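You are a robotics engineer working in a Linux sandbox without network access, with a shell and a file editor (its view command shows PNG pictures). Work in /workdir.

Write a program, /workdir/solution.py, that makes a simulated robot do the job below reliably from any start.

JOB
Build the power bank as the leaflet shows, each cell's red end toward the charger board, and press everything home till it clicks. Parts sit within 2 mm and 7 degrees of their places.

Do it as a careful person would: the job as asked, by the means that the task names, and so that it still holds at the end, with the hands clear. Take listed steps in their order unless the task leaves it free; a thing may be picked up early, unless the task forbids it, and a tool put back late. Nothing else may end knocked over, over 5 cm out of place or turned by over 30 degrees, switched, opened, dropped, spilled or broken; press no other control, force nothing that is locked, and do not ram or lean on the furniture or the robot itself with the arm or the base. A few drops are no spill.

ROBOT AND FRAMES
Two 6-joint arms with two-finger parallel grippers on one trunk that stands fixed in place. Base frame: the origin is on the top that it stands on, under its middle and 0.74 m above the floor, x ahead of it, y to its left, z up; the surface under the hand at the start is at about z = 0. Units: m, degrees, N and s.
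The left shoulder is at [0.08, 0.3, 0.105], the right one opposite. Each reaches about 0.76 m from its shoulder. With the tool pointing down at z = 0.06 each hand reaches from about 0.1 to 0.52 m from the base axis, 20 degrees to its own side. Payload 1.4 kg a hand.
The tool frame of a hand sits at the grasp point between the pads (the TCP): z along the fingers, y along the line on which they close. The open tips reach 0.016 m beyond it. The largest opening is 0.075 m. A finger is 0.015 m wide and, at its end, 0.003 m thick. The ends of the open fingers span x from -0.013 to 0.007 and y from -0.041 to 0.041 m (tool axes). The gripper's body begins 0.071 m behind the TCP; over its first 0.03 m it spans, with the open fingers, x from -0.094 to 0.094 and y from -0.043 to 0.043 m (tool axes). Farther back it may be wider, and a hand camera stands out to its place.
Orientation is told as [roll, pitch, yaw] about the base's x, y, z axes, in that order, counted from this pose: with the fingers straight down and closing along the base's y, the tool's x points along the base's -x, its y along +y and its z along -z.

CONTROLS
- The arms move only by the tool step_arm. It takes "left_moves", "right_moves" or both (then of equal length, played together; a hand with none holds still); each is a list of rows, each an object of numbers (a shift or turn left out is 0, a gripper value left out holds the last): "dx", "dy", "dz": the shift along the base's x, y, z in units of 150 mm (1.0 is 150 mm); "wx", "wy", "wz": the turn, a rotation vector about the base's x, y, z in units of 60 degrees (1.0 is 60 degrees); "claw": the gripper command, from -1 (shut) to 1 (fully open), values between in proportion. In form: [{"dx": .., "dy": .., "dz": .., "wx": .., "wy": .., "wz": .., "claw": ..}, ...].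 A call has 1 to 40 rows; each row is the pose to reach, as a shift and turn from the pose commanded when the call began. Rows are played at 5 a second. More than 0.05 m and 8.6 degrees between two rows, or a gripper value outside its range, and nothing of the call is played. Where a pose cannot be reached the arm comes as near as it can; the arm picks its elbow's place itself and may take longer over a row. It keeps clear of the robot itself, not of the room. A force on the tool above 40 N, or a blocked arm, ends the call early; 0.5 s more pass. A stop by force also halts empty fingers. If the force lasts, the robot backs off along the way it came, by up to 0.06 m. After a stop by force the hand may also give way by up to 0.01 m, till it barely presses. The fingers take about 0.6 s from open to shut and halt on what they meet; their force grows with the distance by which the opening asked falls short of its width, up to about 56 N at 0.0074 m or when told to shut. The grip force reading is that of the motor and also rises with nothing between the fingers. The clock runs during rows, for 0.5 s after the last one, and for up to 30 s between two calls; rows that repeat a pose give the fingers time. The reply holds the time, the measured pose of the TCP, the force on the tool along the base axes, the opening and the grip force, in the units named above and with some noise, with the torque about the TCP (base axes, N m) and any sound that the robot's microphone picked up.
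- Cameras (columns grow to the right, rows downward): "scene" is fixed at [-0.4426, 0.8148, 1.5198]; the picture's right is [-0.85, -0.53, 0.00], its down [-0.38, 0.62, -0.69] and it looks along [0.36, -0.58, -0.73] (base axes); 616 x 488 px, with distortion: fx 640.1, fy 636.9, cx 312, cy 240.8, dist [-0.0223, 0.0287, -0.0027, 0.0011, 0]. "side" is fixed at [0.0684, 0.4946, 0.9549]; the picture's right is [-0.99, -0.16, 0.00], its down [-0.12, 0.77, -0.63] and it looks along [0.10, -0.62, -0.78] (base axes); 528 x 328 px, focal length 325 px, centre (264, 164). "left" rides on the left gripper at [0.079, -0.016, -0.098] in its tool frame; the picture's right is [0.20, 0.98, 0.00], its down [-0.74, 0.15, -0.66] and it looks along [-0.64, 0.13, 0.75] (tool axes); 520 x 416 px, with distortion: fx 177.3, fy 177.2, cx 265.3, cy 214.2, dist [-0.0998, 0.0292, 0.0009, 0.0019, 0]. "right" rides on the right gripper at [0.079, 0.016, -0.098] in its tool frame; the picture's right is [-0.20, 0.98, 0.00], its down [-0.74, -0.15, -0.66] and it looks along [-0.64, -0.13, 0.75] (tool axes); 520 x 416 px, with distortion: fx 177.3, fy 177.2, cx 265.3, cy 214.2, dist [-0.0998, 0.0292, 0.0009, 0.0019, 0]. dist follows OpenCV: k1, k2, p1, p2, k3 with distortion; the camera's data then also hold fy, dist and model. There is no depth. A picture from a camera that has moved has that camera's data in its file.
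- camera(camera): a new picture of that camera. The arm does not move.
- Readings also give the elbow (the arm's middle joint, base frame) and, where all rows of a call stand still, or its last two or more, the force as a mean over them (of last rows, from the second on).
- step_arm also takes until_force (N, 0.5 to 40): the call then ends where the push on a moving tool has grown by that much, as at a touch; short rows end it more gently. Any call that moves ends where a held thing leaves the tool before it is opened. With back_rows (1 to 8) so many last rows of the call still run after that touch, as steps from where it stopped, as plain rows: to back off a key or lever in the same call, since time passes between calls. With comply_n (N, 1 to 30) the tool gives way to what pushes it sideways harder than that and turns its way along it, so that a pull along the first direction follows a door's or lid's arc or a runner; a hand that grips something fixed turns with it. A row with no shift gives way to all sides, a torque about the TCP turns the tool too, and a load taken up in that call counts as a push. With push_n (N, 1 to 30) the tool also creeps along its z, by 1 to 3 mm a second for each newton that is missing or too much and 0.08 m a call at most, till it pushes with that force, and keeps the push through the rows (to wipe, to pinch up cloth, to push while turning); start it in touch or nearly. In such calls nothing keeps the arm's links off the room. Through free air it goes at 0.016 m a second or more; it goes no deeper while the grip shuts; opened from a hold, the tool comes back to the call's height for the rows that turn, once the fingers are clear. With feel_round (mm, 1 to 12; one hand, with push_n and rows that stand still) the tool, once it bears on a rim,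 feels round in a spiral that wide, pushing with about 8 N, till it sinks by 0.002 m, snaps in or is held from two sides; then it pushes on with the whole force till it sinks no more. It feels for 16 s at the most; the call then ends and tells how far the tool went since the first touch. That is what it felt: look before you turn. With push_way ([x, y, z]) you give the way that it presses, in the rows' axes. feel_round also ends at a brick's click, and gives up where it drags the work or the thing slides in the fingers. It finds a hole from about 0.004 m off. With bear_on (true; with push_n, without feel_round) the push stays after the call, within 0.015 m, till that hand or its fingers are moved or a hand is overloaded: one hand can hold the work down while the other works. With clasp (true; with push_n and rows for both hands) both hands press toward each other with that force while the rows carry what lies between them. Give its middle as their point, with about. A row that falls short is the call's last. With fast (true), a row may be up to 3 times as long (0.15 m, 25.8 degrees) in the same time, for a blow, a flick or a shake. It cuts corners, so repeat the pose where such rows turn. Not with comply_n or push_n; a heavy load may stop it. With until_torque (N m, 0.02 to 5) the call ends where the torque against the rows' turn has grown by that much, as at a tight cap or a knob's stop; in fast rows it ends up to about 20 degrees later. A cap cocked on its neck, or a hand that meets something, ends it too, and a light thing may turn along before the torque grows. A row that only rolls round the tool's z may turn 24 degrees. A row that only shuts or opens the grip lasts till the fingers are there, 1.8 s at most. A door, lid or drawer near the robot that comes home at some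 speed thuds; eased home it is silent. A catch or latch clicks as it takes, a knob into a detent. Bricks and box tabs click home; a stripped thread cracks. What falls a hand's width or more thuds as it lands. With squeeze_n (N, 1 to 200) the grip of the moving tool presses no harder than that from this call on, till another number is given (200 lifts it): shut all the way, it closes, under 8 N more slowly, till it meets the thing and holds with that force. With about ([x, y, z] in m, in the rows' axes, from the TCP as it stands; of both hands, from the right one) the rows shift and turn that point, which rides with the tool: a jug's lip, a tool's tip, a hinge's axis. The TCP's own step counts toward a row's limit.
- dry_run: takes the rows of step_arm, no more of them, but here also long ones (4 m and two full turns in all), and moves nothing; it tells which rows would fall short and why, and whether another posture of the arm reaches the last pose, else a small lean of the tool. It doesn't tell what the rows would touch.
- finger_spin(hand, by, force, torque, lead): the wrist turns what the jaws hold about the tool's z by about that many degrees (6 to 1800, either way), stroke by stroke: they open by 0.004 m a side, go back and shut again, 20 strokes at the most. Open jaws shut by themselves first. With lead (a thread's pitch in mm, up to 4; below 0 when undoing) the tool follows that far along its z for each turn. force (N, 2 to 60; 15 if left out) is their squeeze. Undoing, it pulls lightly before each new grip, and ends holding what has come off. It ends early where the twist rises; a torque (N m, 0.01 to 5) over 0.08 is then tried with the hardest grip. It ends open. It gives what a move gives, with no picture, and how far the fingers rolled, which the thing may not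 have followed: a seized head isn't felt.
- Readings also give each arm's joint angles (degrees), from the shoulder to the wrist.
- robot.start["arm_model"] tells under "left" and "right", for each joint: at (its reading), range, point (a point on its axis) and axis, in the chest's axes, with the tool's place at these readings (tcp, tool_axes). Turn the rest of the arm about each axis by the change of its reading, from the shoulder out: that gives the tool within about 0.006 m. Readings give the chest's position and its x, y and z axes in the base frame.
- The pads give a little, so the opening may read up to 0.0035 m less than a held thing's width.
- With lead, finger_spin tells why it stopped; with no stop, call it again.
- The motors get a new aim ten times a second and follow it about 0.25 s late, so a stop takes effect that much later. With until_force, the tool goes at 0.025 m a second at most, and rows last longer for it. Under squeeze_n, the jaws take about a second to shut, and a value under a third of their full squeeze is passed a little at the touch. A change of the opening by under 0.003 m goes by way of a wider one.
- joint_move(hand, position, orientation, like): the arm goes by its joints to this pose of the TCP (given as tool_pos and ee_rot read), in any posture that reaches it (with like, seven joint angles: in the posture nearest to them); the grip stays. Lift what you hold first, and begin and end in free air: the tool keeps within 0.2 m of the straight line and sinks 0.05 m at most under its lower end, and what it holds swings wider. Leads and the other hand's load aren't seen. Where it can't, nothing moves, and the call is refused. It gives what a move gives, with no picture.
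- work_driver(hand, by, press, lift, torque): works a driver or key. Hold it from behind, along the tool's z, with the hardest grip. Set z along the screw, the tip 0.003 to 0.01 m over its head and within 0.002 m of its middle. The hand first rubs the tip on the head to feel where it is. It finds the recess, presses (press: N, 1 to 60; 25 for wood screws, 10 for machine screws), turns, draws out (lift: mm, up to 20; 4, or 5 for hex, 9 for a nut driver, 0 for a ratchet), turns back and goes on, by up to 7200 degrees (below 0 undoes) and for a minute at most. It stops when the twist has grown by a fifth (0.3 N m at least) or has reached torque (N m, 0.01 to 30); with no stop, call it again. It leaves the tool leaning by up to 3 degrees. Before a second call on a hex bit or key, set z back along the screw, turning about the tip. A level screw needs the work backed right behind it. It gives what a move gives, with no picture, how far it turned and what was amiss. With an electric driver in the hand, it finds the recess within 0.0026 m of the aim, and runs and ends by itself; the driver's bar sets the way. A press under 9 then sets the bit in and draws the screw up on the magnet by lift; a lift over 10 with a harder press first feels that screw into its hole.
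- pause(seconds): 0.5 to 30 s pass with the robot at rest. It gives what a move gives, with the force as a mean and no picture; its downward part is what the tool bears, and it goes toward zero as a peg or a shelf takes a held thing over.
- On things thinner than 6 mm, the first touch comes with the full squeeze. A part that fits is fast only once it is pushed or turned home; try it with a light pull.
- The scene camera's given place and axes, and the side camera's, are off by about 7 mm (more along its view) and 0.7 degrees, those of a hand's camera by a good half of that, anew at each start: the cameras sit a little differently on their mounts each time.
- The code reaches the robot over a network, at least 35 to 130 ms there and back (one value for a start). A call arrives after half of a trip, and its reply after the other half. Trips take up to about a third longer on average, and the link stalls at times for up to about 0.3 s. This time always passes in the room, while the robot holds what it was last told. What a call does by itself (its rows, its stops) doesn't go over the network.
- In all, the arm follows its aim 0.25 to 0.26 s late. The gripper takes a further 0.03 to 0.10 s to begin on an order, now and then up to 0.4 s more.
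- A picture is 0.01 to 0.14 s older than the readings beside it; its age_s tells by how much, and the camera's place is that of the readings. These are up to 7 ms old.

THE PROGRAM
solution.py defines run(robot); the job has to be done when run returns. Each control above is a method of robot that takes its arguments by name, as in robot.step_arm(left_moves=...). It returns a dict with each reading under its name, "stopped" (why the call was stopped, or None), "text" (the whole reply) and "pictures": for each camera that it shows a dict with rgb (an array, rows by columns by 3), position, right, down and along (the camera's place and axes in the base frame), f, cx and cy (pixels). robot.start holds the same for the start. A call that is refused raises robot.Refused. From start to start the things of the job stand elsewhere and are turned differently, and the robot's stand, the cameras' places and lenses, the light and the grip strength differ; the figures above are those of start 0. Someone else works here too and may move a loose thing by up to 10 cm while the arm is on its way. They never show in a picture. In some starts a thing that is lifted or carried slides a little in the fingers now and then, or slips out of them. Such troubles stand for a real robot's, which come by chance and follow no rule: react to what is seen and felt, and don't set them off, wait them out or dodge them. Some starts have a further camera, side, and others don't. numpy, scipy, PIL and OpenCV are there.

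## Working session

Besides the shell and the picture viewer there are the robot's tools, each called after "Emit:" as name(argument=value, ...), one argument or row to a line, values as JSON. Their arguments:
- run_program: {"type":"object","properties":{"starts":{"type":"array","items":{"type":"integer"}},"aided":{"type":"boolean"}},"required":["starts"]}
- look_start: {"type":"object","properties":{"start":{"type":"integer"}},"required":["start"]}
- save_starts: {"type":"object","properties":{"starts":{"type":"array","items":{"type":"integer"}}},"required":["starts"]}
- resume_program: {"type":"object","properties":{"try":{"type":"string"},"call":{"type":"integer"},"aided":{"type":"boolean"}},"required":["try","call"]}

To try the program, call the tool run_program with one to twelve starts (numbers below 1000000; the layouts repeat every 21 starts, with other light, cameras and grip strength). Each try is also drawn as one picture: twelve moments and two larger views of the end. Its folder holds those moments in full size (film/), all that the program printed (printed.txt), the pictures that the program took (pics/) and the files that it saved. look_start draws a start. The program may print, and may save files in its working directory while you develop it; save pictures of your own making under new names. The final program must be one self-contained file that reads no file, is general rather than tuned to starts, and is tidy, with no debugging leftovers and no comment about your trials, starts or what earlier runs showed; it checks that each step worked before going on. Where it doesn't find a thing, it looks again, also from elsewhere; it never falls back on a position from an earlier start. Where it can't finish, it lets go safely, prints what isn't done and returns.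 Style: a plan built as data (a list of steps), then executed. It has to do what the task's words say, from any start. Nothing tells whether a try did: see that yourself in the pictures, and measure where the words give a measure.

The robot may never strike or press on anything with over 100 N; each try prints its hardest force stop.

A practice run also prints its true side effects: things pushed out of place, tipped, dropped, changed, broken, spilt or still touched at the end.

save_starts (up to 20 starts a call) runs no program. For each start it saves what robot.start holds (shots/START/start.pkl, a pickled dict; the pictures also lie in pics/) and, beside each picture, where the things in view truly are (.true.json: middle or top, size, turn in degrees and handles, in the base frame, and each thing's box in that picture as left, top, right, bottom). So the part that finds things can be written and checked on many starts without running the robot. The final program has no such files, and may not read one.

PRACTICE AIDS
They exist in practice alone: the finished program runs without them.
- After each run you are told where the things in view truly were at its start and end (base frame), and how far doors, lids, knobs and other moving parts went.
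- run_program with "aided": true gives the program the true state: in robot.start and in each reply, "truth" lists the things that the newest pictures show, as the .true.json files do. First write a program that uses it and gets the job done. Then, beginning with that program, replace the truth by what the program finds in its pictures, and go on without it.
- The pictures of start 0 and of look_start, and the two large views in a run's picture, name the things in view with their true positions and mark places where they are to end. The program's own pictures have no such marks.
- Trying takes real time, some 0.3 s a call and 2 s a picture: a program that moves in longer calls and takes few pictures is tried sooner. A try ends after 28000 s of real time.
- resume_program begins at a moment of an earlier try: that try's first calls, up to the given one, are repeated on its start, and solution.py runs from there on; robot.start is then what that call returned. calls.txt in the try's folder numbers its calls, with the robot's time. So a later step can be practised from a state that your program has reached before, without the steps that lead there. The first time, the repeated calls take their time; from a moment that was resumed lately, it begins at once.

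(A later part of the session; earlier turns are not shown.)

```bash
cd /workdir; cat src/a_geom.py src/b_shapes.py
```

```text
"""Builds the power bank with the right arm, guided by its hand camera.

Lengths are in mm and angles in degrees. A pose is a 4 x 4 matrix. The hand's frame is the
tool's, moved out to the middle between the fingertips. A part's frame lies in the middle of
its underside and has the shell's axes once the part is seated; the shell's x runs from the
board to the far end.
"""
import contextlib
import functools
import itertools
import re
from dataclasses import dataclass, field, replace

import cv2
import numpy as np
from scipy import ndimage
from scipy.spatial import ConvexHull
from scipy.spatial.transform import Rotation


class Trouble(Exception):
    """An attempt did not come off; the step may be tried again."""


class Unreachable(Trouble):
    """The arm cannot get to a pose; it has not moved."""


class Missing(Trouble):
    """A search all over the table has failed."""


# ---------------------------------------------------------------- poses

def frame(origin=(0, 0, 0), turn=(0, 0, 0)):
    """The pose with this origin and this rotation vector."""
    pose = np.eye(4)
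    pose[:3, :3] = cv2.Rodrigues(np.radians(np.array(turn, float)))[0]
    pose[:3, 3] = origin
    return pose


def from_axes(origin, x, y, z):
    u, _, v = np.linalg.svd(np.array([x, y, z], float).T)
    pose = frame(origin)
    pose[:3, :3] = u @ v
    return pose


def inverse(pose):
    out = np.eye(4)
    out[:3, :3] = pose[:3, :3].T
    out[:3, 3] = -pose[:3, :3].T @ pose[:3, 3]
    return out


def carry(pose, points):
    return np.asarray(points, float) @ pose[:3, :3].T + pose[:3, 3]


def nudged(pose, step):
    """The pose shifted by step[:3] and turned about its own origin by step[3:], in outer axes."""
    out = frame(turn=step[3:]) @ pose
    out[:3, 3] = pose[:3, 3] + step[:3]
    return out


def offset(pose, origin):
    """The step that takes origin to pose; undoes nudged."""
    turn = Rotation.from_matrix(pose[:3, :3] @ origin[:3, :3].T).as_rotvec(degrees=True)
    return np.r_[pose[:3, 3] - origin[:3, 3], turn]


def raised(pose, height):
    return frame((0, 0, height)) @ pose


def levelled(pose, height=0):
    return frame((*pose[:2, 3], height), (0, 0, heading(pose[:3, 0])))


def turned(pose, turn):
    return nudged(pose, np.r_[0, 0, 0, turn])


def laid_flat(pose):
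    """The pose turned by the least angle so that one of its axes stands upright."""
    axis = pose[:3, np.abs(pose[2, :3]).argmax()]
    axis = axis * np.sign(axis[2])
    return turned(pose, angle_between(axis, UP) * unit(np.cross(axis, UP)))


def length(vectors):
    return np.sqrt(np.einsum('...i,...i', vectors, vectors))


def unit(vectors):
    vectors = np.asarray(vectors, float)
    return vectors / np.maximum(length(vectors), 1e-12)[..., None]


def heading(vector):
    return np.degrees(np.arctan2(vector[1], vector[0]))


def direction(angle):
    return np.array([np.cos(np.radians(angle)), np.sin(np.radians(angle)), 0])


def wrapped(angle):
    return (angle + 180) % 360 - 180


def angle_between(a, b):
    return np.degrees(np.arccos(np.clip(unit(a) @ unit(b), -1, 1)))


def first(items):
    return items[0]


def cheapest_first(candidates, rate, backlog=30):
    """The rated options, the cheapest first. Each candidate begins with the least that it can cost, which rises;
    its rating is a list of options that begin with their cost."""
    rated = []
    for candidate in candidates:
        while rated and (rated[0][0] < candidate[0] + 1 or len(rated) > backlog):
            yield rated.pop(0)
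        rated = sorted(rated + rate(*candidate), key=first)
    yield from rated


def either_way(angles):
    return sorted({side * angle for angle in angles for side in (-1, 1)})


def spread(*deviations):
    return np.diag(np.square(deviations, dtype=float))


UP = np.array([0, 0, 1.0])
DOWN = frame(turn=(0, 180, 0))
HALF_TURN = frame(turn=(0, 0, 180))
UPRIGHT, FALLEN = frame(), frame(turn=(0, 90, 0))
STRIPS = ('red strip', 'yellow strip', 'black strip')
TIP = frame((0, 0, 16))


# ---------------------------------------------------------------- shapes

# For each colour, the mix of red, green and blue that rises at an edge into it.
TINTS = {
    'white': (1, 0, 0), 'black': (-0.6, -0.8, -0.6), 'green': (-0.8, 1, -0.4),
    'red': (1, -1, 0), 'orange': (0.8, -0.2, -0.6), 'yellow': (0.5, 0.3, -0.8),
    'blue': (-0.7, -0.5, 1.1), 'cyan': (-0.3, 0.4, 0.4), 'gap': (0.7, 0, -1.1),
    'silver': (0.5, 0, 0.5), 'circuit': (-1, 1.2, -0.5), 'peg': (0.5, -1.5, 0), 'plus': (1, -1, 0),
    'glow': (-1, 0, 1),
}
COLOURS, TINT_TABLE = list(TINTS), np.array(list(TINTS.values()))


@dataclass
class Edges:
    """Points on edges, each with the way along the edge, the way into its colour, and that colour."""
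    points: np.ndarray
    along: np.ndarray
    inward: np.ndarray
    colours: np.ndarray

    def __getitem__(self, chosen):
        return Edges(*(column[chosen] for column in vars(self).values()))

    def __len__(self):
        return len(self.points)

    @staticmethod
    def joined(pieces):
        return Edges(*(np.concatenate(column) for column in zip(*(vars(p).values() for p in pieces))))


def line(a, b, inward, colour, step=2.0):
    a, b = np.array(a, float), np.array(b, float)
    count = max(1, round(length(b - a) / step))
    points = a + (np.arange(count)[:, None] + 0.5) / count * (b - a)
    return Edges(points, *(np.array([row] * count) for row in (unit(b - a), unit(inward), COLOURS.index(colour))))


def rectangle(x, y, z, colour, step=1.5):
    corners = np.array([(x[0], y[0], z), (x[1], y[0], z), (x[1], y[1], z), (x[0], y[1], z)], float)
    return [line(a + 0.1 * (b - a), b - 0.1 * (b - a), np.cross(UP, b - a), colour, step)
            for a, b in zip(corners, np.roll(corners, -1, 0))]


class Solid:
    """A convex body. Its outline serves to fit poses if it has a colour, or one to stand out against."""

    def __init__(self, points, colour=None, against=None, step=2.0):
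        hull = ConvexHull(np.array(points, float))
        self.corners, self.colour = hull.points[hull.vertices], colour
        self.planes = np.unique(hull.equations.round(5) + 0.0, axis=0)
        self.middle = self.corners.mean(0)
        self.radius = length(self.corners - self.middle).max()
        self.edges = None
        if colour or against:
            touches = np.abs(self.corners @ self.planes[:, :3].T + self.planes[:, 3]) < 0.003
            pieces, faces = [], []
            for i, j in itertools.combinations(range(len(self.corners)), 2):
                normals = self.planes[touches[i] & touches[j], :3]
                if len(normals) == 2:
                    inward = normals.sum(0) * (1 if against else -1)
                    pieces.append(line(self.corners[i], self.corners[j], inward, colour or against, step))
                    faces += [normals] * len(pieces[-1])
            self.edges, self.faces = Edges.joined(pieces), np.array(faces)

    def outline(self, eye):
        facing = np.einsum('nij,nj->ni', self.faces, eye - self.edges.points) > 0
        return self.edges[facing[:, 0] != facing[:, 1]]

    def distance(self, points):
        return (points @ self.planes[:, :3].T + self.planes[:, 3]).max(-1)

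    def crossing(self, eye, points, margin=0.0):
        """How far before each point the ray from the eye enters the body (nan: it does not)."""
        rays = points - eye
        rate = unit(rays) @ self.planes[:, :3].T
        reach = (margin - self.planes[:, 3] - self.planes[:, :3] @ eye) / np.where(rate == 0, 1e-9, rate)
        enter = np.where(rate < 0, reach, 0).max(1)
        leave = np.where(rate >= 0, reach, np.inf).min(1)
        return np.where(leave > enter, length(rays) - enter, np.nan)


def box(x, y, z, colour=None, **options):
    return Solid(list(itertools.product(x, y, z)), colour, **options)


def rod(a, b, radius, colour=None, sides=20, **options):
    a, b = np.array(a, float), np.array(b, float)
    across = np.linalg.svd((b - a)[None])[2][1:]
    ring = np.array([direction(360 * k / sides)[:2] for k in range(sides)]) @ across
    ring *= 2 * radius / (1 + np.cos(np.pi / sides))
    return Solid(np.vstack([a + ring, b + ring]), colour, **options)


def slab(x, y, z, rounding, colour, **options):
    """A plate with rounded corners that reaches x and y to either side."""
    arc = [rounding * (direction(a)[:2] - 1) + (x, y) for a in (0, 45, 90)]
    return Solid([(u * p[0], v * p[1], h) for p in arc for u in (-1, 1) for v in (-1, 1) for h in z],
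                 colour, **options)


class Shape:
    """Solids, with marks: edges on their upper faces, and on the sides that look along x."""

    def __init__(self, solids, marks=(), sides=()):
        self.solids, self.marks, self.sides = solids, list(marks), list(sides)
        self.corners = np.vstack([s.corners for s in solids])
        self.middle = (self.corners.min(0) + self.corners.max(0)) / 2
        self.radius = length(self.corners - self.middle).max()

    def edges(self, eye):
        """The edges that can be seen from the eye, which is given in the shape's frame."""
        pieces = [m[m.points[:, 2] < eye[2]] for m in self.marks]
        pieces += [m[np.sign(m.points[:, 0]) * unit(eye - m.points)[:, 0] > 0.25] for m in self.sides]
        for solid in self.solids:
            if solid.edges is not None:
                outline = solid.outline(eye)
                beside = outline.points - 0.4 * outline.inward
                for other in self.solids:
                    if other is not solid and solid.colour and other.colour == solid.colour:
                        free = np.isnan(other.crossing(eye, beside))
                        outline, beside = outline[free], beside[free]
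                pieces.append(outline)
        edges = Edges.joined(pieces)
        return edges[~self.hides(eye, edges.points, -0.15)]

    def spun(self, turn):
        """The pose of the shape once it is turned about its own middle."""
        return frame(self.middle, turn) @ frame(-self.middle)

    def hides(self, eye, points, margin):
        hidden = np.zeros(len(points), bool)
        for solid in self.solids:
            hidden |= solid.crossing(eye, points, margin) > 0
        return hidden

    def distance(self, points):
        return np.min([solid.distance(points) for solid in self.solids], 0)


def finger_points(side, opening):
    """A finger's front and back corners, inside and outside, at its tip, its knee and its root."""
    levels = ((0, 7, -6.9, 0, 2.8), (-26.7, 6.9, -29, 1.3, 7.7), (-51, 7.1, -49.6, 2.5, 17.7))
    return np.array([[(x, side * (opening / 2 + y), z) for x in (front, back) for y in (inner, outer)]
                     for z, front, back, inner, outer in levels])


def finger_edges(opening):
    """The fingers' outline as the hand camera sees it, when nearly shut or fully open."""
    pieces = []
    for side in (-1, 1):
        tip, knee, root = finger_points(side, opening)
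        inner = 2 if side < 0 or opening > 55 else 0
        for a, b, start, end, inward, step in (
                (tip[1], knee[1], 0.15, 0.85, (0, -side, 0), 2), (knee[1], root[1], 0.1, 1, (0, -side, 0), 2),
                (tip[0], tip[1], 0.35, 0.65, (-1, 0, 0), 0.2), (tip[inner], root[inner], 0.1, 0.8, (0, side, 0), 3)):
            pieces.append(line(a + start * (b - a), a + end * (b - a), inward, 'black', step))
    return Edges.joined(pieces)


def finger_skin(side):
    """Points all over a finger of the shut hand, a little longer and thicker than it looks."""
    corners = finger_points(side, 0)
    corners[:, 1::2, 1] += 0.7 * side
    rings = [np.array([np.interp(depth, -corners[:, 0, 2], column) for column in corners.reshape(3, 12).T]).reshape(4, 3)
             for depth in np.r_[0:12:1.5, 12:52:3]]
    return np.vstack([np.linspace(ring[k], ring[k + 2], int(length(ring[k + 2] - ring[k]) / 2.5) + 2)
                      for ring in rings for k in (0, 1)]) + (0, 0, 1.8)


SKIN = {side: finger_skin(side) for side in (-1, 1)}
FINGERS = {side: Shape([Solid(finger_points(side, 0)[k:k + 2].reshape(-1, 3)) for k in (0, 1)])
           for side in (-1, 1)}
GRIPPER = Shape([box((-70, 8), (-62, 62), (-130, -51))])


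PLUS_SIGNS = np.array([(x, y, 3.9) for x in (-47, 23.2) for y in (-22.05, 0, 22.05)])


def shell_shape():
    solids = [box((-89, 89), (-34, 34), (0, 3.9)),
              box((-60.5, -58.5), (-32, 32), (0, 15.8))]
    marks = []
    for s in (-1, 1):
        solids += [box((-53, 81), (9.9 * s, 12.1 * s), (0, 10.7)), box((-89, 89), (32 * s, 34 * s), (0, 24)),
                   box((87 * s, 89 * s), (-34, 34), (0, 24))]
        for edge, inward in ((0, -s), (2, s)):
            marks.append(line((s * (89 - edge), -29, 24), (s * (89 - edge), 29, 24), (inward, 0, 0), 'white'))
            marks += [line((a, s * (34 - edge), 24), (b, s * (34 - edge), 24), (0, inward, 0), 'white', 2.5)
                      for a, b in ((-84, -31), (-11, 39), (59, 84))]
        marks.append(line((s - 59.5, -28, 15.8), (s - 59.5, 28, 15.8), (-s, 0, 0), 'white', 3.5))
        for middle, arm in itertools.product(PLUS_SIGNS, map(direction, range(0, 360, 90))):
            side = s * np.cross(UP, arm)
            marks.append(line(middle + 1.5 * arm + 0.6 * side, middle + 2.5 * arm + 0.6 * side, -side, 'plus'))
    return Shape(solids, marks)


def board_shape():
    sockets = [((-11.3, 2.1), (14.45, 27.3)), ((-11.3, 2.1), (-27.3, -14.45))]
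    solids = [box((-11.6, 11.6), (-30, 30), (0, 1.6), 'circuit'),
              rod((5.35, -11.35, 1.6), (5.35, -11.35, 8), 1.6, 'peg', 8, step=1.2)]
    solids += [box(x, y, (1.6, 7.3)) for x, y in sockets]
    for s in (-1, 1):
        solids += [box((7.35 * s, 8.3 * s), (-6.8, 12.8), (1.6, 3.1), 'peg'),
                   box((-7.8, 7.8), (3 + 9.3 * s, 3 + 10.3 * s), (1.6, 3.1), 'peg')]
    return Shape(solids, [edge for x, y in sockets for edge in rectangle(x, y, 7.3, 'silver', 2.5)])


BARS = np.array([(0, y, 15.2) for y in (-5.45, -1.82, 1.82, 5.45)])


def display_shape():
    bars = [rectangle((-4.55, 4.55), (y - 1.15, y + 1.15), z, 'cyan') for _, y, z in BARS]
    return Shape([box((-7, 7), (-9, 9), (0, 15.2), 'black', step=1.2)], sum(bars, []))


def strip_shape(colour):
    brows = [line((1.5 * s, -30, 17), (1.5 * s, 30, 17), UP, colour, 3) for s in (-1, 1) if colour != 'black']
    return Shape([box((-1.5, 1.5), (-31, 31), (0, 17), colour)], sides=brows)


def black_faces():
    """The black strip's dark faces with their light contacts; the rest of it is as grey as its tray."""
    marks = []
    for x, s in itertools.product((-1.5, 1.5), (-1, 1)):
        marks += [line((x, s, 17), (x, 30 * s, 17), -UP, 'black', 3), line((x, 13 * s, 0), (x, 30 * s, 0), UP, 'black', 3),
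                  line((x, 31 * s, 2), (x, 31 * s, 15), (0, -s, 0), 'black', 2.5)]
        marks += [line((x, 6 * s, 8.7 + 1.6 * up), (x, 16 * s, 8.7 + 1.6 * up), up * UP, 'black', 2.5) for up in (-1, 1)]
        for y, angles in ((0, (45, 75)), (22.1, (0, 30, 60, 90, 120, 140))):
            for angle in either_way(angles):
                out = np.roll(direction(angle), 1) * (1, s, 1)
                point, along = np.array((1.2 * x, y * s, 8.7)) + 5 * out, np.cross(out, (1, 0, 0))
                marks.append(line(point - along, point + along, out, 'black'))
    return Shape([box((-1.5, 1.5), (-31, 31), (0, 17))], sides=marks)


def strap_shape():
    wedges = [Solid([(x, y + w * s, z) for x in (-7, 7) for s in (-1, 1) for w, z in ((1.5, 0), (4.7, 4.4))], 'orange')
              for y in (-11, 11)]
    return Shape([box((-7, 7), (-34, 34), (4.4, 6), 'orange')] + wedges)


def lid_shape():
    return Shape([slab(89, 34, (3, 5.4), 4.3, 'blue', step=3), box((-86.5, 86.5), (-31.5, 31.5), (1, 3))],
                 rectangle((-81.5, -65.7), (-6.8, 12.4), 5.4, 'gap'))


SHAPES = {
    'shell': shell_shape(), 'board': board_shape(), 'display': display_shape(),
    'strap': strap_shape(), 'lid': lid_shape(),
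    'cap': Shape([rod((0, 0, 0), (0, 0, 15), 4, 'blue')]),
    'cell': Shape([rod((-22.5, 0, 0), (32.6, 0, 0), 8.9, 'green'), rod((-31.7, 0, 0), (-22.5, 0, 0), 9, 'red')]),
    'red strip': strip_shape('red'), 'yellow strip': strip_shape('yellow'), 'black strip': strip_shape('black'),
}
LOOKS = {**SHAPES, 'black strip': black_faces()}
```

```bash
cd /workdir; cat src/c_vision.py src/e_kit.py
```

```text
# ---------------------------------------------------------------- pictures

# For each colour, its first and last hue, its least and most saturation, and its least value.
HUES = {
    'red': (-15, 16, 0.42, 1, 0.15), 'orange': (16, 36, 0.45, 1, 0.2), 'yellow': (36, 62, 0.45, 1, 0.2),
    'green': (105, 170, 0.38, 1, 0.1), 'circuit': (95, 175, 0.13, 1, 0.1), 'cyan': (172, 210, 0.22, 1, 0.33),
    'blue': (206, 240, 0.28, 1, 0.15), 'table': (90, 168, 0.09, 0.33, 0.25),
}


class Lens:
    def __init__(self, picture):
        self.focal = np.array([picture['f'], picture.get('fy', picture['f'])])
        self.centre = np.array([picture['cx'], picture['cy']]) - 0.5
        self.bend = picture.get('dist', (0, 0, 0, 0, 0))
        self.size = np.array(picture['rgb'].shape[1::-1])

    def bent(self, flat):
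        k1, k2, p1, p2, k3 = self.bend
        x, y = flat[..., 0], flat[..., 1]
        r = x * x + y * y
        gain = 1 + r * (k1 + r * (k2 + r * k3))
        return np.stack([x * gain + 2 * p1 * x * y + p2 * (r + 2 * x * x),
                         y * gain + 2 * p2 * x * y + p1 * (r + 2 * y * y)], -1)

    def pixels(self, points):
        return self.bent(points[..., :2] / np.maximum(points[..., 2:], 1)) * self.focal + self.centre

    def rays(self, pixels):
        flat = wanted = (np.asarray(pixels, float) - self.centre) / self.focal
        for _ in range(20):
            flat = flat + 0.6 * (wanted - self.bent(flat))
        return np.concatenate([flat, np.ones_like(flat[..., :1])], -1)

    def holds(self, pixels, border=4):
        return ((pixels > border) & (pixels < self.size - 1 - border)).all(-1)


def sample(image, pixels, way=cv2.INTER_CUBIC):
    flat = np.clip(pixels.reshape(-1, 2), -9, 9999).astype(np.float32)
    rows = np.vstack([flat, np.zeros((512 - len(flat) % 512, 2), np.float32)]).reshape(-1, 512, 2)
    values = cv2.remap(image, rows, None, way, borderMode=cv2.BORDER_REPLICATE)
    return values.reshape(-1, *image.shape[2:])[:len(flat)].reshape(pixels.shape[:-1] + image.shape[2:])


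@dataclass
class Fit:
    """A pose found in a picture, with the share of the edges in view that bear it out."""
    pose: np.ndarray
    doubt: np.ndarray
    support: float = 0.0
    seen: float = 0.0


def blended(a, b):
    """The pose that best agrees with two fits."""
    gain = a.doubt @ np.linalg.inv(a.doubt + b.doubt)
    return Fit(nudged(a.pose, gain @ offset(b.pose, a.pose)), a.doubt - gain @ a.doubt, b.support, b.seen)


class View:
    """A picture of the hand camera, with the hand's pose and opening when it was taken."""

    def __init__(self, rgb, lens, joints, hand, mount, opening):
        self.rgb, self.lens, self.joints, self.opening = rgb, lens, joints, opening
        self.hand, self.mount = hand, mount

    @property
    def camera(self):
        return self.hand @ self.mount

    def mask(self, colour):
        hue, saturation, value = hsv_of(self)
        if colour in ('white', 'silver'):
            return (value > 0.36) & (saturation < 0.2) & ((np.abs(hue - 190) > 110) | (saturation < 0.06))
        if colour == 'black':
            return (value < 0.3) & (saturation < 0.3)
        if colour == 'shade':
            return (value < 0.62 * cv2.morphologyEx(value, cv2.MORPH_CLOSE, np.ones((17, 17)))) & (value < 0.25)
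        low, high, palest, fullest, darkest = HUES[colour]
        return ((hue - low) % 360 < high - low) & (saturation > palest) & (saturation <= fullest) & (value > darkest)

    def shows_table(self, points):
        """1 for the points that show the bare table, 0 for those that do not, nan for those out of sight."""
        shown = sample(self.mask('table').astype(np.uint8), self.pixels(points), cv2.INTER_NEAREST)
        return np.where(self.in_sight(points), shown, np.nan)

    def greenness(self, points):
        """How green the points look; nan for those that are dark, gaudy or out of sight."""
        red, green, blue = sample(self.rgb, self.pixels(points)).T
        share = 1 - (red + blue) / 2 / np.maximum(green, 1)
        return np.where(self.in_sight(points) & (green > 70) & (np.abs(share - 0.1) < 0.2), share, np.nan)

    def patches(self, colour, height, known=()):
        """The patches of a colour, but for the known shapes', as rectangles on a level: middle, length, width and heading."""
        mask = cv2.morphologyEx(self.mask(colour).astype(np.uint8), cv2.MORPH_CLOSE, np.ones((3, 3), np.uint8))
        for corners in [carry(pose, solid.corners) for shape, pose in known for solid in shape.solids if solid.colour == colour]:
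            if self.lens.holds(self.pixels(corners)).any():
                outline = cv2.convexHull(np.rint(self.pixels(corners).clip(-999, 999)).astype(np.int32))
                cv2.polylines(cv2.fillConvexPoly(mask, outline, 0), [outline], True, 0, 5)
        for contour in cv2.findContours(mask, cv2.RETR_EXTERNAL, cv2.CHAIN_APPROX_NONE)[0]:
            if cv2.contourArea(contour) >= 6:
                points = self.on_level(contour[::len(contour) // 40 + 1, 0], height)
                if length(points - self.camera[:3, 3]).max() < 520:
                    middle, (a, b), angle = cv2.minAreaRect(points[:, :2].astype(np.float32))
                    yield np.r_[middle, height], max(a, b), min(a, b), angle + 90 * (b > a)

    def tint_at(self, points, colour):
        return sample(self.rgb, self.pixels(points)) @ TINTS[colour]

    def pixels(self, points):
        return self.lens.pixels(carry(inverse(self.camera), points))

    def on_level(self, pixels, height):
        """Where the rays through these pixels meet the level plane at that height."""
        rays, eye = self.lens.rays(pixels) @ self.camera[:3, :3].T, self.camera[:3, 3]
        return eye + rays * ((height - eye[2]) / np.minimum(rays[..., 2], -1e-3))[..., None]

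    def in_sight(self, points, others=()):
        """Which points are in the picture and hidden neither by the hand nor by the other shapes."""
        eye, clear = self.camera[:3, 3], self.lens.holds(self.pixels(points))
        hand = [(FINGERS[s], self.hand @ frame((0, s * self.opening / 2, 0))) for s in (-1, 1)]
        for shape, pose in hand + [(GRIPPER, self.hand)] + list(others):
            middle = carry(pose, shape.middle) - eye
            near = clear & (length(np.cross(unit(points - eye), middle)) < shape.radius + 2)
            if near.any():
                back = inverse(pose)
                clear[near] = ~shape.hides(carry(back, eye), carry(back, points[near]), 0.7)
        return clear

    def edges(self, shape, pose, others=()):
        """The shape's edges in sight, and which share of those that face the camera they are."""
        edges = shape.edges(carry(inverse(pose), self.camera[:3, 3]))
        clear = self.in_sight(carry(pose, edges.points), others)
        return edges[clear], clear.sum() / max(len(edges), 1)

    def traced(self, edges, pose):
        """The edges' pixels, and there the ways along them and into their colour."""
        lay = inverse(self.camera) @ pose
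        pixels, ahead, inside = (self.lens.pixels(carry(lay, edges.points + 0.05 * way))
                                 for way in (0, edges.along, edges.inward))
        along = unit(ahead - pixels)
        across = along[:, ::-1] * (1, -1)
        return pixels, along, across * np.sign((across * (inside - pixels)).sum(1))[:, None]

    def misses(self, edges, pose, reach):
        """How many pixels off the picture shows each edge, how surely, and how a step would move it."""
        pixels, along, across = self.traced(edges, pose)
        steps = np.arange(-reach - 1, reach + 1.1, 0.5)
        grid = (pixels[:, None, None] + steps[:, None, None] * across[:, None, None] +
                np.array([-0.8, 0, 0.8])[:, None] * along[:, None, None])
        profile = np.einsum('nstc,nc->ns', sample(self.rgb, grid), TINT_TABLE[edges.colours]) / 3
        rise, steps = profile[:, 2:] - profile[:, :-2], steps[2:-2]
        before, here, after = rise[:, :-2], rise[:, 1:-1], rise[:, 2:]
        merit = np.where((here >= before) & (here > after), np.minimum(here, 30), 0)
        best = np.arange(len(edges)), (merit * np.exp(-0.8 * (steps / reach) ** 2)).argmax(1)
        vertex = (before - after)[best] / np.minimum((before - 2 * here + after)[best], -1e-6)
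        points, back = carry(pose, edges.points), inverse(self.camera)
        moves = np.stack([((self.lens.pixels(carry(back, points + 0.01 * axis)) - pixels) * across).sum(1)
                          for axis in np.eye(3)], 1) / 0.01
        turns = np.radians(np.cross(points - pose[:3, 3], moves))
        return (steps[best[1]] + np.clip(vertex, -2, 2) / 4, np.clip(merit[best] / 8 - 0.3, 0, 1),
                np.hstack([moves, turns]), edges.colours)

    def fit(self, shape, guess, doubt, others=(), start=None, reach=4):
        """The shape's pose in this picture; doubt is the covariance of the guess."""
        pose = guess if start is None else start
        for turn, reach in enumerate((reach, reach, (reach + 2) // 2, 2, 2, 2)):
            if turn % 2 == 0:
                edges, seen = self.edges(shape, pose, others)
            if len(edges) < 8:
                return Fit(guess, doubt)
            step, cover, agree = settle_edges([self.misses(edges, pose, reach)], offset(guess, pose), doubt, reach)
            pose = nudged(pose, step)
        return Fit(pose, cover, agree, seen)

    def loosened(self, fit, slack):
        """The fit with more doubt: the slack, and its distance, which a single picture tells poorly."""
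        ray = np.r_[fit.pose[:3, 3] - self.camera[:3, 3], 0, 0, 0] / 30
        return Fit(fit.pose, fit.doubt + slack + np.outer(ray, ray), fit.support, fit.seen)

    def likeness(self, shape, pose, others=()):
        """The least share, over the shape's colours, of its edges that have their colour inside them."""
        edges, _ = self.edges(shape, pose, others)
        if len(edges) < 8:
            return 0
        pixels, _, across = self.traced(edges, pose)
        shares = [1]
        for index in np.unique(edges.colours):
            mine = edges.colours == index
            if COLOURS[index] in (*HUES, 'black') and mine.sum() >= 6:
                mask = self.mask(COLOURS[index]).astype(np.uint8)
                inside = [sample(mask, pixels[mine] + k * across[mine], cv2.INTER_NEAREST) for k in (1, 2, 3)]
                shares.append(np.max(inside, 0).mean())
        return min(shares)

    def search(self, shape, poses, span, others=(), keep=3, step=1.5):
        """Those of the poses, each shifted on its level by up to span, that suit the picture best."""
        found = []
        for pose in poses:
            edges, seen = self.edges(shape, pose, others)
            if len(edges) < 8:
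                continue
            edges = edges[::len(edges) // 70 + 1]
            pixels, _, across = self.traced(edges, pose)
            points = carry(pose, edges.points)
            rates = np.array([self.pixels(points + axis) - pixels for axis in np.eye(3)[:2]])
            axes = [np.linspace(-span, span, 2 * int(min(span * np.median(length(r)) / step, 24)) + 3) for r in rates]
            shifts = np.stack(np.meshgrid(*axes), -1).reshape(-1, 2)
            spots = np.rint(pixels + np.tensordot(shifts, rates, 1)).astype(int)
            u, v = np.clip(spots, 0, self.lens.size - 1).transpose(2, 0, 1)
            mix = (across[:, :, None] * TINT_TABLE[edges.colours][:, None]).reshape(-1, 6).astype(np.float32)
            rise = np.einsum('snc,nc->sn', slopes_of(self)[v, u], mix)
            merit = np.clip(rise / 7, -0.3, 1).mean(1) * min(1, 0.5 + seen)
            found.append((merit.max(), frame((*shifts[merit.argmax()], 0)) @ pose))
        return [pose for _, pose in sorted(found, key=lambda f: -f[0])[:keep]]


@functools.lru_cache(4)
def hsv_of(view):
    return cv2.split(cv2.cvtColor(cv2.GaussianBlur(view.rgb, (0, 0), 0.6) / 255, cv2.COLOR_RGB2HSV))


@functools.lru_cache(2)
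def slopes_of(view):
    soft = cv2.GaussianBlur(view.rgb, (0, 0), 1.0)
    return np.dstack([cv2.Sobel(soft, cv2.CV_32F, *way) / 8 for way in ((1, 0), (0, 1))])


def settle_edges(measures, pull, doubt, reach):
    """The step that best meets the measured edges and the guess, its covariance, and the share met."""
    miss, sure, slope, colours = (np.concatenate(column) for column in zip(*measures))
    blurs = colours[:, None] == np.unique(colours)
    slope, pull = np.c_[slope, blurs], np.r_[pull, np.zeros(blurs.shape[1])]
    prior = np.eye(len(pull)) / 0.3 ** 2
    prior[:6, :6] = np.linalg.inv(doubt)
    worth = min(1, 40 / len(miss)) / 0.3 ** 2
    step = np.zeros(len(pull))
    for width in reach * np.array([1, 0.6, 0.4, 0.3]):
        weight = worth * sure / (1 + ((miss - slope @ step) / width) ** 2) ** 2
        cover = np.linalg.inv(slope.T @ (slope * weight[:, None]) + prior)
        step = cover @ (slope.T @ (weight * miss) + prior @ pull)
    agree = (np.abs(miss - slope @ step) < 0.8) & (sure > 0.3)
    return step[:6], cover[:6, :6], agree.mean()


def find_mount(views, given):
    """The camera's true pose in the hand's frame, from the outline of the fingers in the views."""
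    alike = [View(v.rgb, v.lens, v.joints, np.eye(4), given, v.opening) for v in views]
    edges = [finger_edges(v.opening) for v in views]
    open_views = [v for v in alike if v.opening > 70]
    bright = cv2.GaussianBlur(np.percentile([v.rgb.mean(2) for v in open_views], 80, 0).astype(np.float32), (0, 0), 1)
    outline = finger_edges(75)

    def contrast(shift):
        pixels, _, across = open_views[0].traced(outline, frame(shift))
        return np.minimum(sample(bright, pixels - 1.5 * across) - sample(bright, pixels + 1.5 * across), 50).mean()

    pose = frame(max(itertools.product(range(-12, 13, 2), range(-10, 11, 2), range(-12, 13, 4)), key=contrast))
    for reach in (5, 4, 3, 2, 2, 2):
        measures = [v.misses(e, pose, reach) for v, e in zip(alike, edges)]
        step, _, _ = settle_edges(measures, offset(np.eye(4), pose), spread(5, 5, 5, 0.3, 0.3, 0.3), reach)
        pose = nudged(pose, step)
    return inverse(pose) @ given


# ---------------------------------------------------------------- the kit

@dataclass
class Hint:
    """A patch of colour that gives a part away: its sizes, where on the part it lies, and the
    headings that the part may have, counted from the patch's. A faint one counts only for a part that has strayed."""
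    colour: str
    long: tuple
    short: tuple
    anchor: tuple
    headings: tuple
    faint: bool = False


def around(*middles, reach=5):
    return tuple(m + d for m in middles for d in (-reach, 0, reach))


def strip_hints(colour):
    return [Hint(colour, (42, 85), (1, 50), (0, 0, 10), around(90, reach=6))]


HINTS = {
    'shell': [Hint('white', (110, 260), (45, 130), (0, 0, 15), around(0, reach=4) + (-9, 9))],
    'lid': [Hint('blue', (120, 225), (45, 105), (0, 0, 5), around(0, 180, reach=4))],
    'cell': [Hint('green', (38, 90), (10, 40), (4, 0, 0), around(0, 180, reach=8)),
             Hint('red', (8, 36), (4, 26), (-28.5, 0, 0), tuple(range(0, 360, 12)))],
    'strap': [Hint('orange', (45, 90), (7, 36), (0, 0, 5), around(90))],
    'board': [Hint('silver', (9, 30), (7, 24), (-4.5, y, 8), around(0, 90, 180, 270, reach=12)) for y in (-21, 21)],
    'display': [Hint('black', (12, 40), (8, 32), (0, 0, 7.6), tuple(range(0, 360, 24)), True),
                Hint('cyan', (7, 28), (4, 22), (0, 0, 16), tuple(range(0, 180, 12)))],
    'cap': [Hint('blue', (6, 34), (4, 18), (0, 0, 8), (0,)), Hint('blue', (6, 34), (4, 18), (0, 0, 8), tuple(range(0, 360, 30)), True)],
    'red strip': strip_hints('red'), 'yellow strip': strip_hints('yellow'), 'black strip': strip_hints('shade'),
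}

# The heights at which a part's underside may lie: on its holder or a tray, or on the table.
LEVELS = {
    'shell': (0,), 'lid': (17.4, 0), 'cell': (0, 5), 'strap': (10, 0), 'board': (13, 0), 'display': (0, 5),
    'cap': (0, 5), 'red strip': (5, 0), 'yellow strip': (5, 0), 'black strip': (5, 0),
}

# The turns about its x and its y with which a part may come to lie when it falls.
TUMBLES = {
    'cell': ((0,), (0, 12, 24)), 'strap': ((0, 12), (0, 25, 50)), 'lid': ((0, 8), (0, 5)), 'board': ((0, 15), (0, 20, 40)),
    'cap': ((0,), (0, 30, 60, 90)), 'display': ((0, 30, 60, 90), (0, 45, 90)), **dict.fromkeys(STRIPS, ((0, 10, 20), (0, 30, 60, 90))),
}

# Points that show more of a colour than those opposite, and so tell a part's two ends apart.
TELLS = {
    'shell': ('red', PLUS_SIGNS),
    'lid': ('gap', np.array([(x, y, 5.4) for x in (-76, -72) for y in (-1, 3, 7)])),
}

# Dark parts are easily mistaken among the dark holders, and need more evidence.
LEAST_SUPPORT = {'black strip': 0.82}
LEAST_SCORE = {'display': 1.25}
LOOSE = spread(10, 10, 3, 0.3, 0.3, 10)
TILTED = spread(10, 10, 4, 3, 3, 10)
ASKEW = spread(6, 6, 5, 12, 12, 10)


def underside(kind, pose):
    return carry(pose, SHAPES[kind].corners)[:, 2].min()


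def lies(kind, strayed):
    """The ways in which a part may lie, but for its heading; the cap may have fallen over from the start."""
    if strayed:
        return [frame(turn=(x, 0, 0)) @ frame(turn=(0, y, 0)) for x, y in itertools.product(*map(either_way, TUMBLES[kind]))]
    return [UPRIGHT, FALLEN] if kind == 'cap' else [UPRIGHT]


def merit(fit):
    return fit.support * fit.seen ** 0.3


def best_fit(view, kind, poses, span, doubt=None, others=(), reach=4):
    """The best fit that starts from one of the poses, or None if the picture bears none out."""
    shape, fits = LOOKS[kind], []
    doubt = (TILTED if kind == 'cell' else LOOSE) if doubt is None else doubt
    for pose in view.search(shape, poses, span, others, 3 + len(poses) // 100):
        fit = view.fit(shape, pose, doubt, others, reach=reach)
        if fit.support > LEAST_SUPPORT.get(kind, 0.6) and fit.seen > 0.35 and view.likeness(shape, fit.pose, others) > 0.5:
            fits.append(fit)
    return max(fits, key=merit, default=None)


def table_round(view, kind, pose):
    """The share of the ground round a part's foot that is bare table."""
    corners = carry(pose, SHAPES[kind].corners)
    ring = corners + 4 * unit((corners - corners.mean(0)) * (1, 1, 0))
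    ring[:, 2] = corners[:, 2].min()
    shown = view.shows_table(ring)[view.in_sight(ring, [(SHAPES[kind], pose)])]
    return shown.mean() if len(shown) else 0.5


def on_its_level(kind, fit, bare):
    """The fit laid flat on one of the part's usual levels, if it is close to that; bare tells table from tray."""
    flat, levels = laid_flat(fit.pose), sorted(LEVELS[kind])
    levels, reach = (levels[:1], 7) if bare > 0.6 else (levels[-1:], 4.5) if bare < 0.2 else (levels, 2.5)
    lack = min((level + 0.7 - underside(kind, flat) for level in levels), key=abs)
    if abs(lack) > reach or angle_between(flat[:3, 0], fit.pose[:3, 0]) > 6:
        return fit
    return blended(fit, Fit(raised(flat, lack), spread(99, 99, 0.3, 0.2, 0.2, 99), fit.support, fit.seen))


def hollow_tell(view, pose, others):
    """How much the picture speaks for this pose of the cap: a dark seam runs round its lower third, and that end has a hole."""
    eye = unit(carry(inverse(pose), view.camera[:3, 3]))
    arc = np.array([4 * direction(heading(eye) + turn) for turn in range(-40, 41, 20)])
    rings = carry(pose, arc + np.arange(3, 12.1, 0.25)[:, None, None] * UP)
    shades = view.tint_at(rings, 'black').mean(1)
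    ridges = shades[4:-4] - (shades[:-8] + shades[8:]) / 2
    seam = (ridges[:12].max() - ridges[-12:].max()) * length(eye[:2]) ** 2 * view.in_sight(rings[:, 2], others).all()
    end = carry(pose, [[size * direction(turn) for turn in range(0, 360, 45)] for size in (0.8, 3)])
    middle, rim = view.tint_at(end, 'black').mean(1)
    return seam + (middle - rim - 8) * max(0, -2 * eye[2] - 1) * view.in_sight(end[1], others).all()


def bars_tell(view, pose, others):
    """How much the picture speaks for this pose of the display: its bars glow."""
    bars = carry(pose, BARS)
    facing = unit(view.camera[:3, 3] - pose[:3, 3]) @ pose[:3, 2]
    return max(facing - 0.1, 0) * (view.tint_at(bars, 'glow') - 25) @ view.in_sight(bars, others)


# Turns that leave a part's outline as it is, and what tells them apart.
FLIPS = {'cap': ((0, 180), hollow_tell), 'display': ((0, 90, 180, 270), bars_tell)}


def right_way_round(kind, pose, views, others):
    """Of the poses that have this one's outline, that for which the views speak."""
    if kind == 'cell':
        return from_axes(pose[:3, 3], pose[:3, 0], np.cross(UP, pose[:3, 0]), UP)
    turns, evidence = FLIPS.get(kind, ((0,), None))
    poses = [pose @ SHAPES[kind].spun((0, turn, 0)) for turn in turns]
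    return max(poses, key=lambda flipped: evidence and sum(evidence(view, flipped, others) for view in views))


def tell(view, kind, pose):
    """How much the picture speaks for this pose, and against the one turned end for end."""
    colour, points = TELLS[kind]
    ends = [carry(pose, points * (s, s, 1)) for s in (1, -1)]
    tints = [view.tint_at(p[seen], colour).mean() if (seen := view.in_sight(p)).sum() >= 3 else np.nan for p in ends]
    return tints[0] - tints[1]


def sightings(view, kind, wanted, doubt=None, reach=4, strayed=False, others=()):
    """Fits of all the parts of a kind that the view shows at places that are wanted; strayed ones may lie anyhow."""
    found, levels = [], LEVELS[kind]
    if strayed:
        doubt, levels = ASKEW, (0, 11, 22) if SHAPES[kind].radius > 20 else (4,)
    for hint in HINTS[kind]:
        lays = [lie @ frame(-np.array(hint.anchor)) for lie in lies(kind, strayed)]
        for middle, long, short, angle in view.patches(hint.colour, levels[0] + hint.anchor[2] - underside(kind, UPRIGHT), others):
            known = any(SHAPES[kind].distance(carry(inverse(f.pose), middle)) < 5 for f in found)
            suits = hint.long[0] < long < hint.long[1] and hint.short[0] < short < hint.short[1] and strayed >= hint.faint
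            if known or not (suits and wanted(middle)):
                continue
            poses = [frame(view.on_level(view.pixels(middle), level - underside(kind, lay)), (0, 0, angle + turn)) @ lay
                     for lay in lays for level in levels for turn in hint.headings]
            fit = best_fit(view, kind, poses, 5 + 0.1 * long, doubt, others, reach)
            if fit and kind in TELLS and tell(view, kind, fit.pose) < 0:
                fit = best_fit(view, kind, [fit.pose @ HALF_TURN], 3, doubt, others, reach)
            if fit and (kind not in TELLS or tell(view, kind, fit.pose) > 12):
                found.append(fit)
    return found
```

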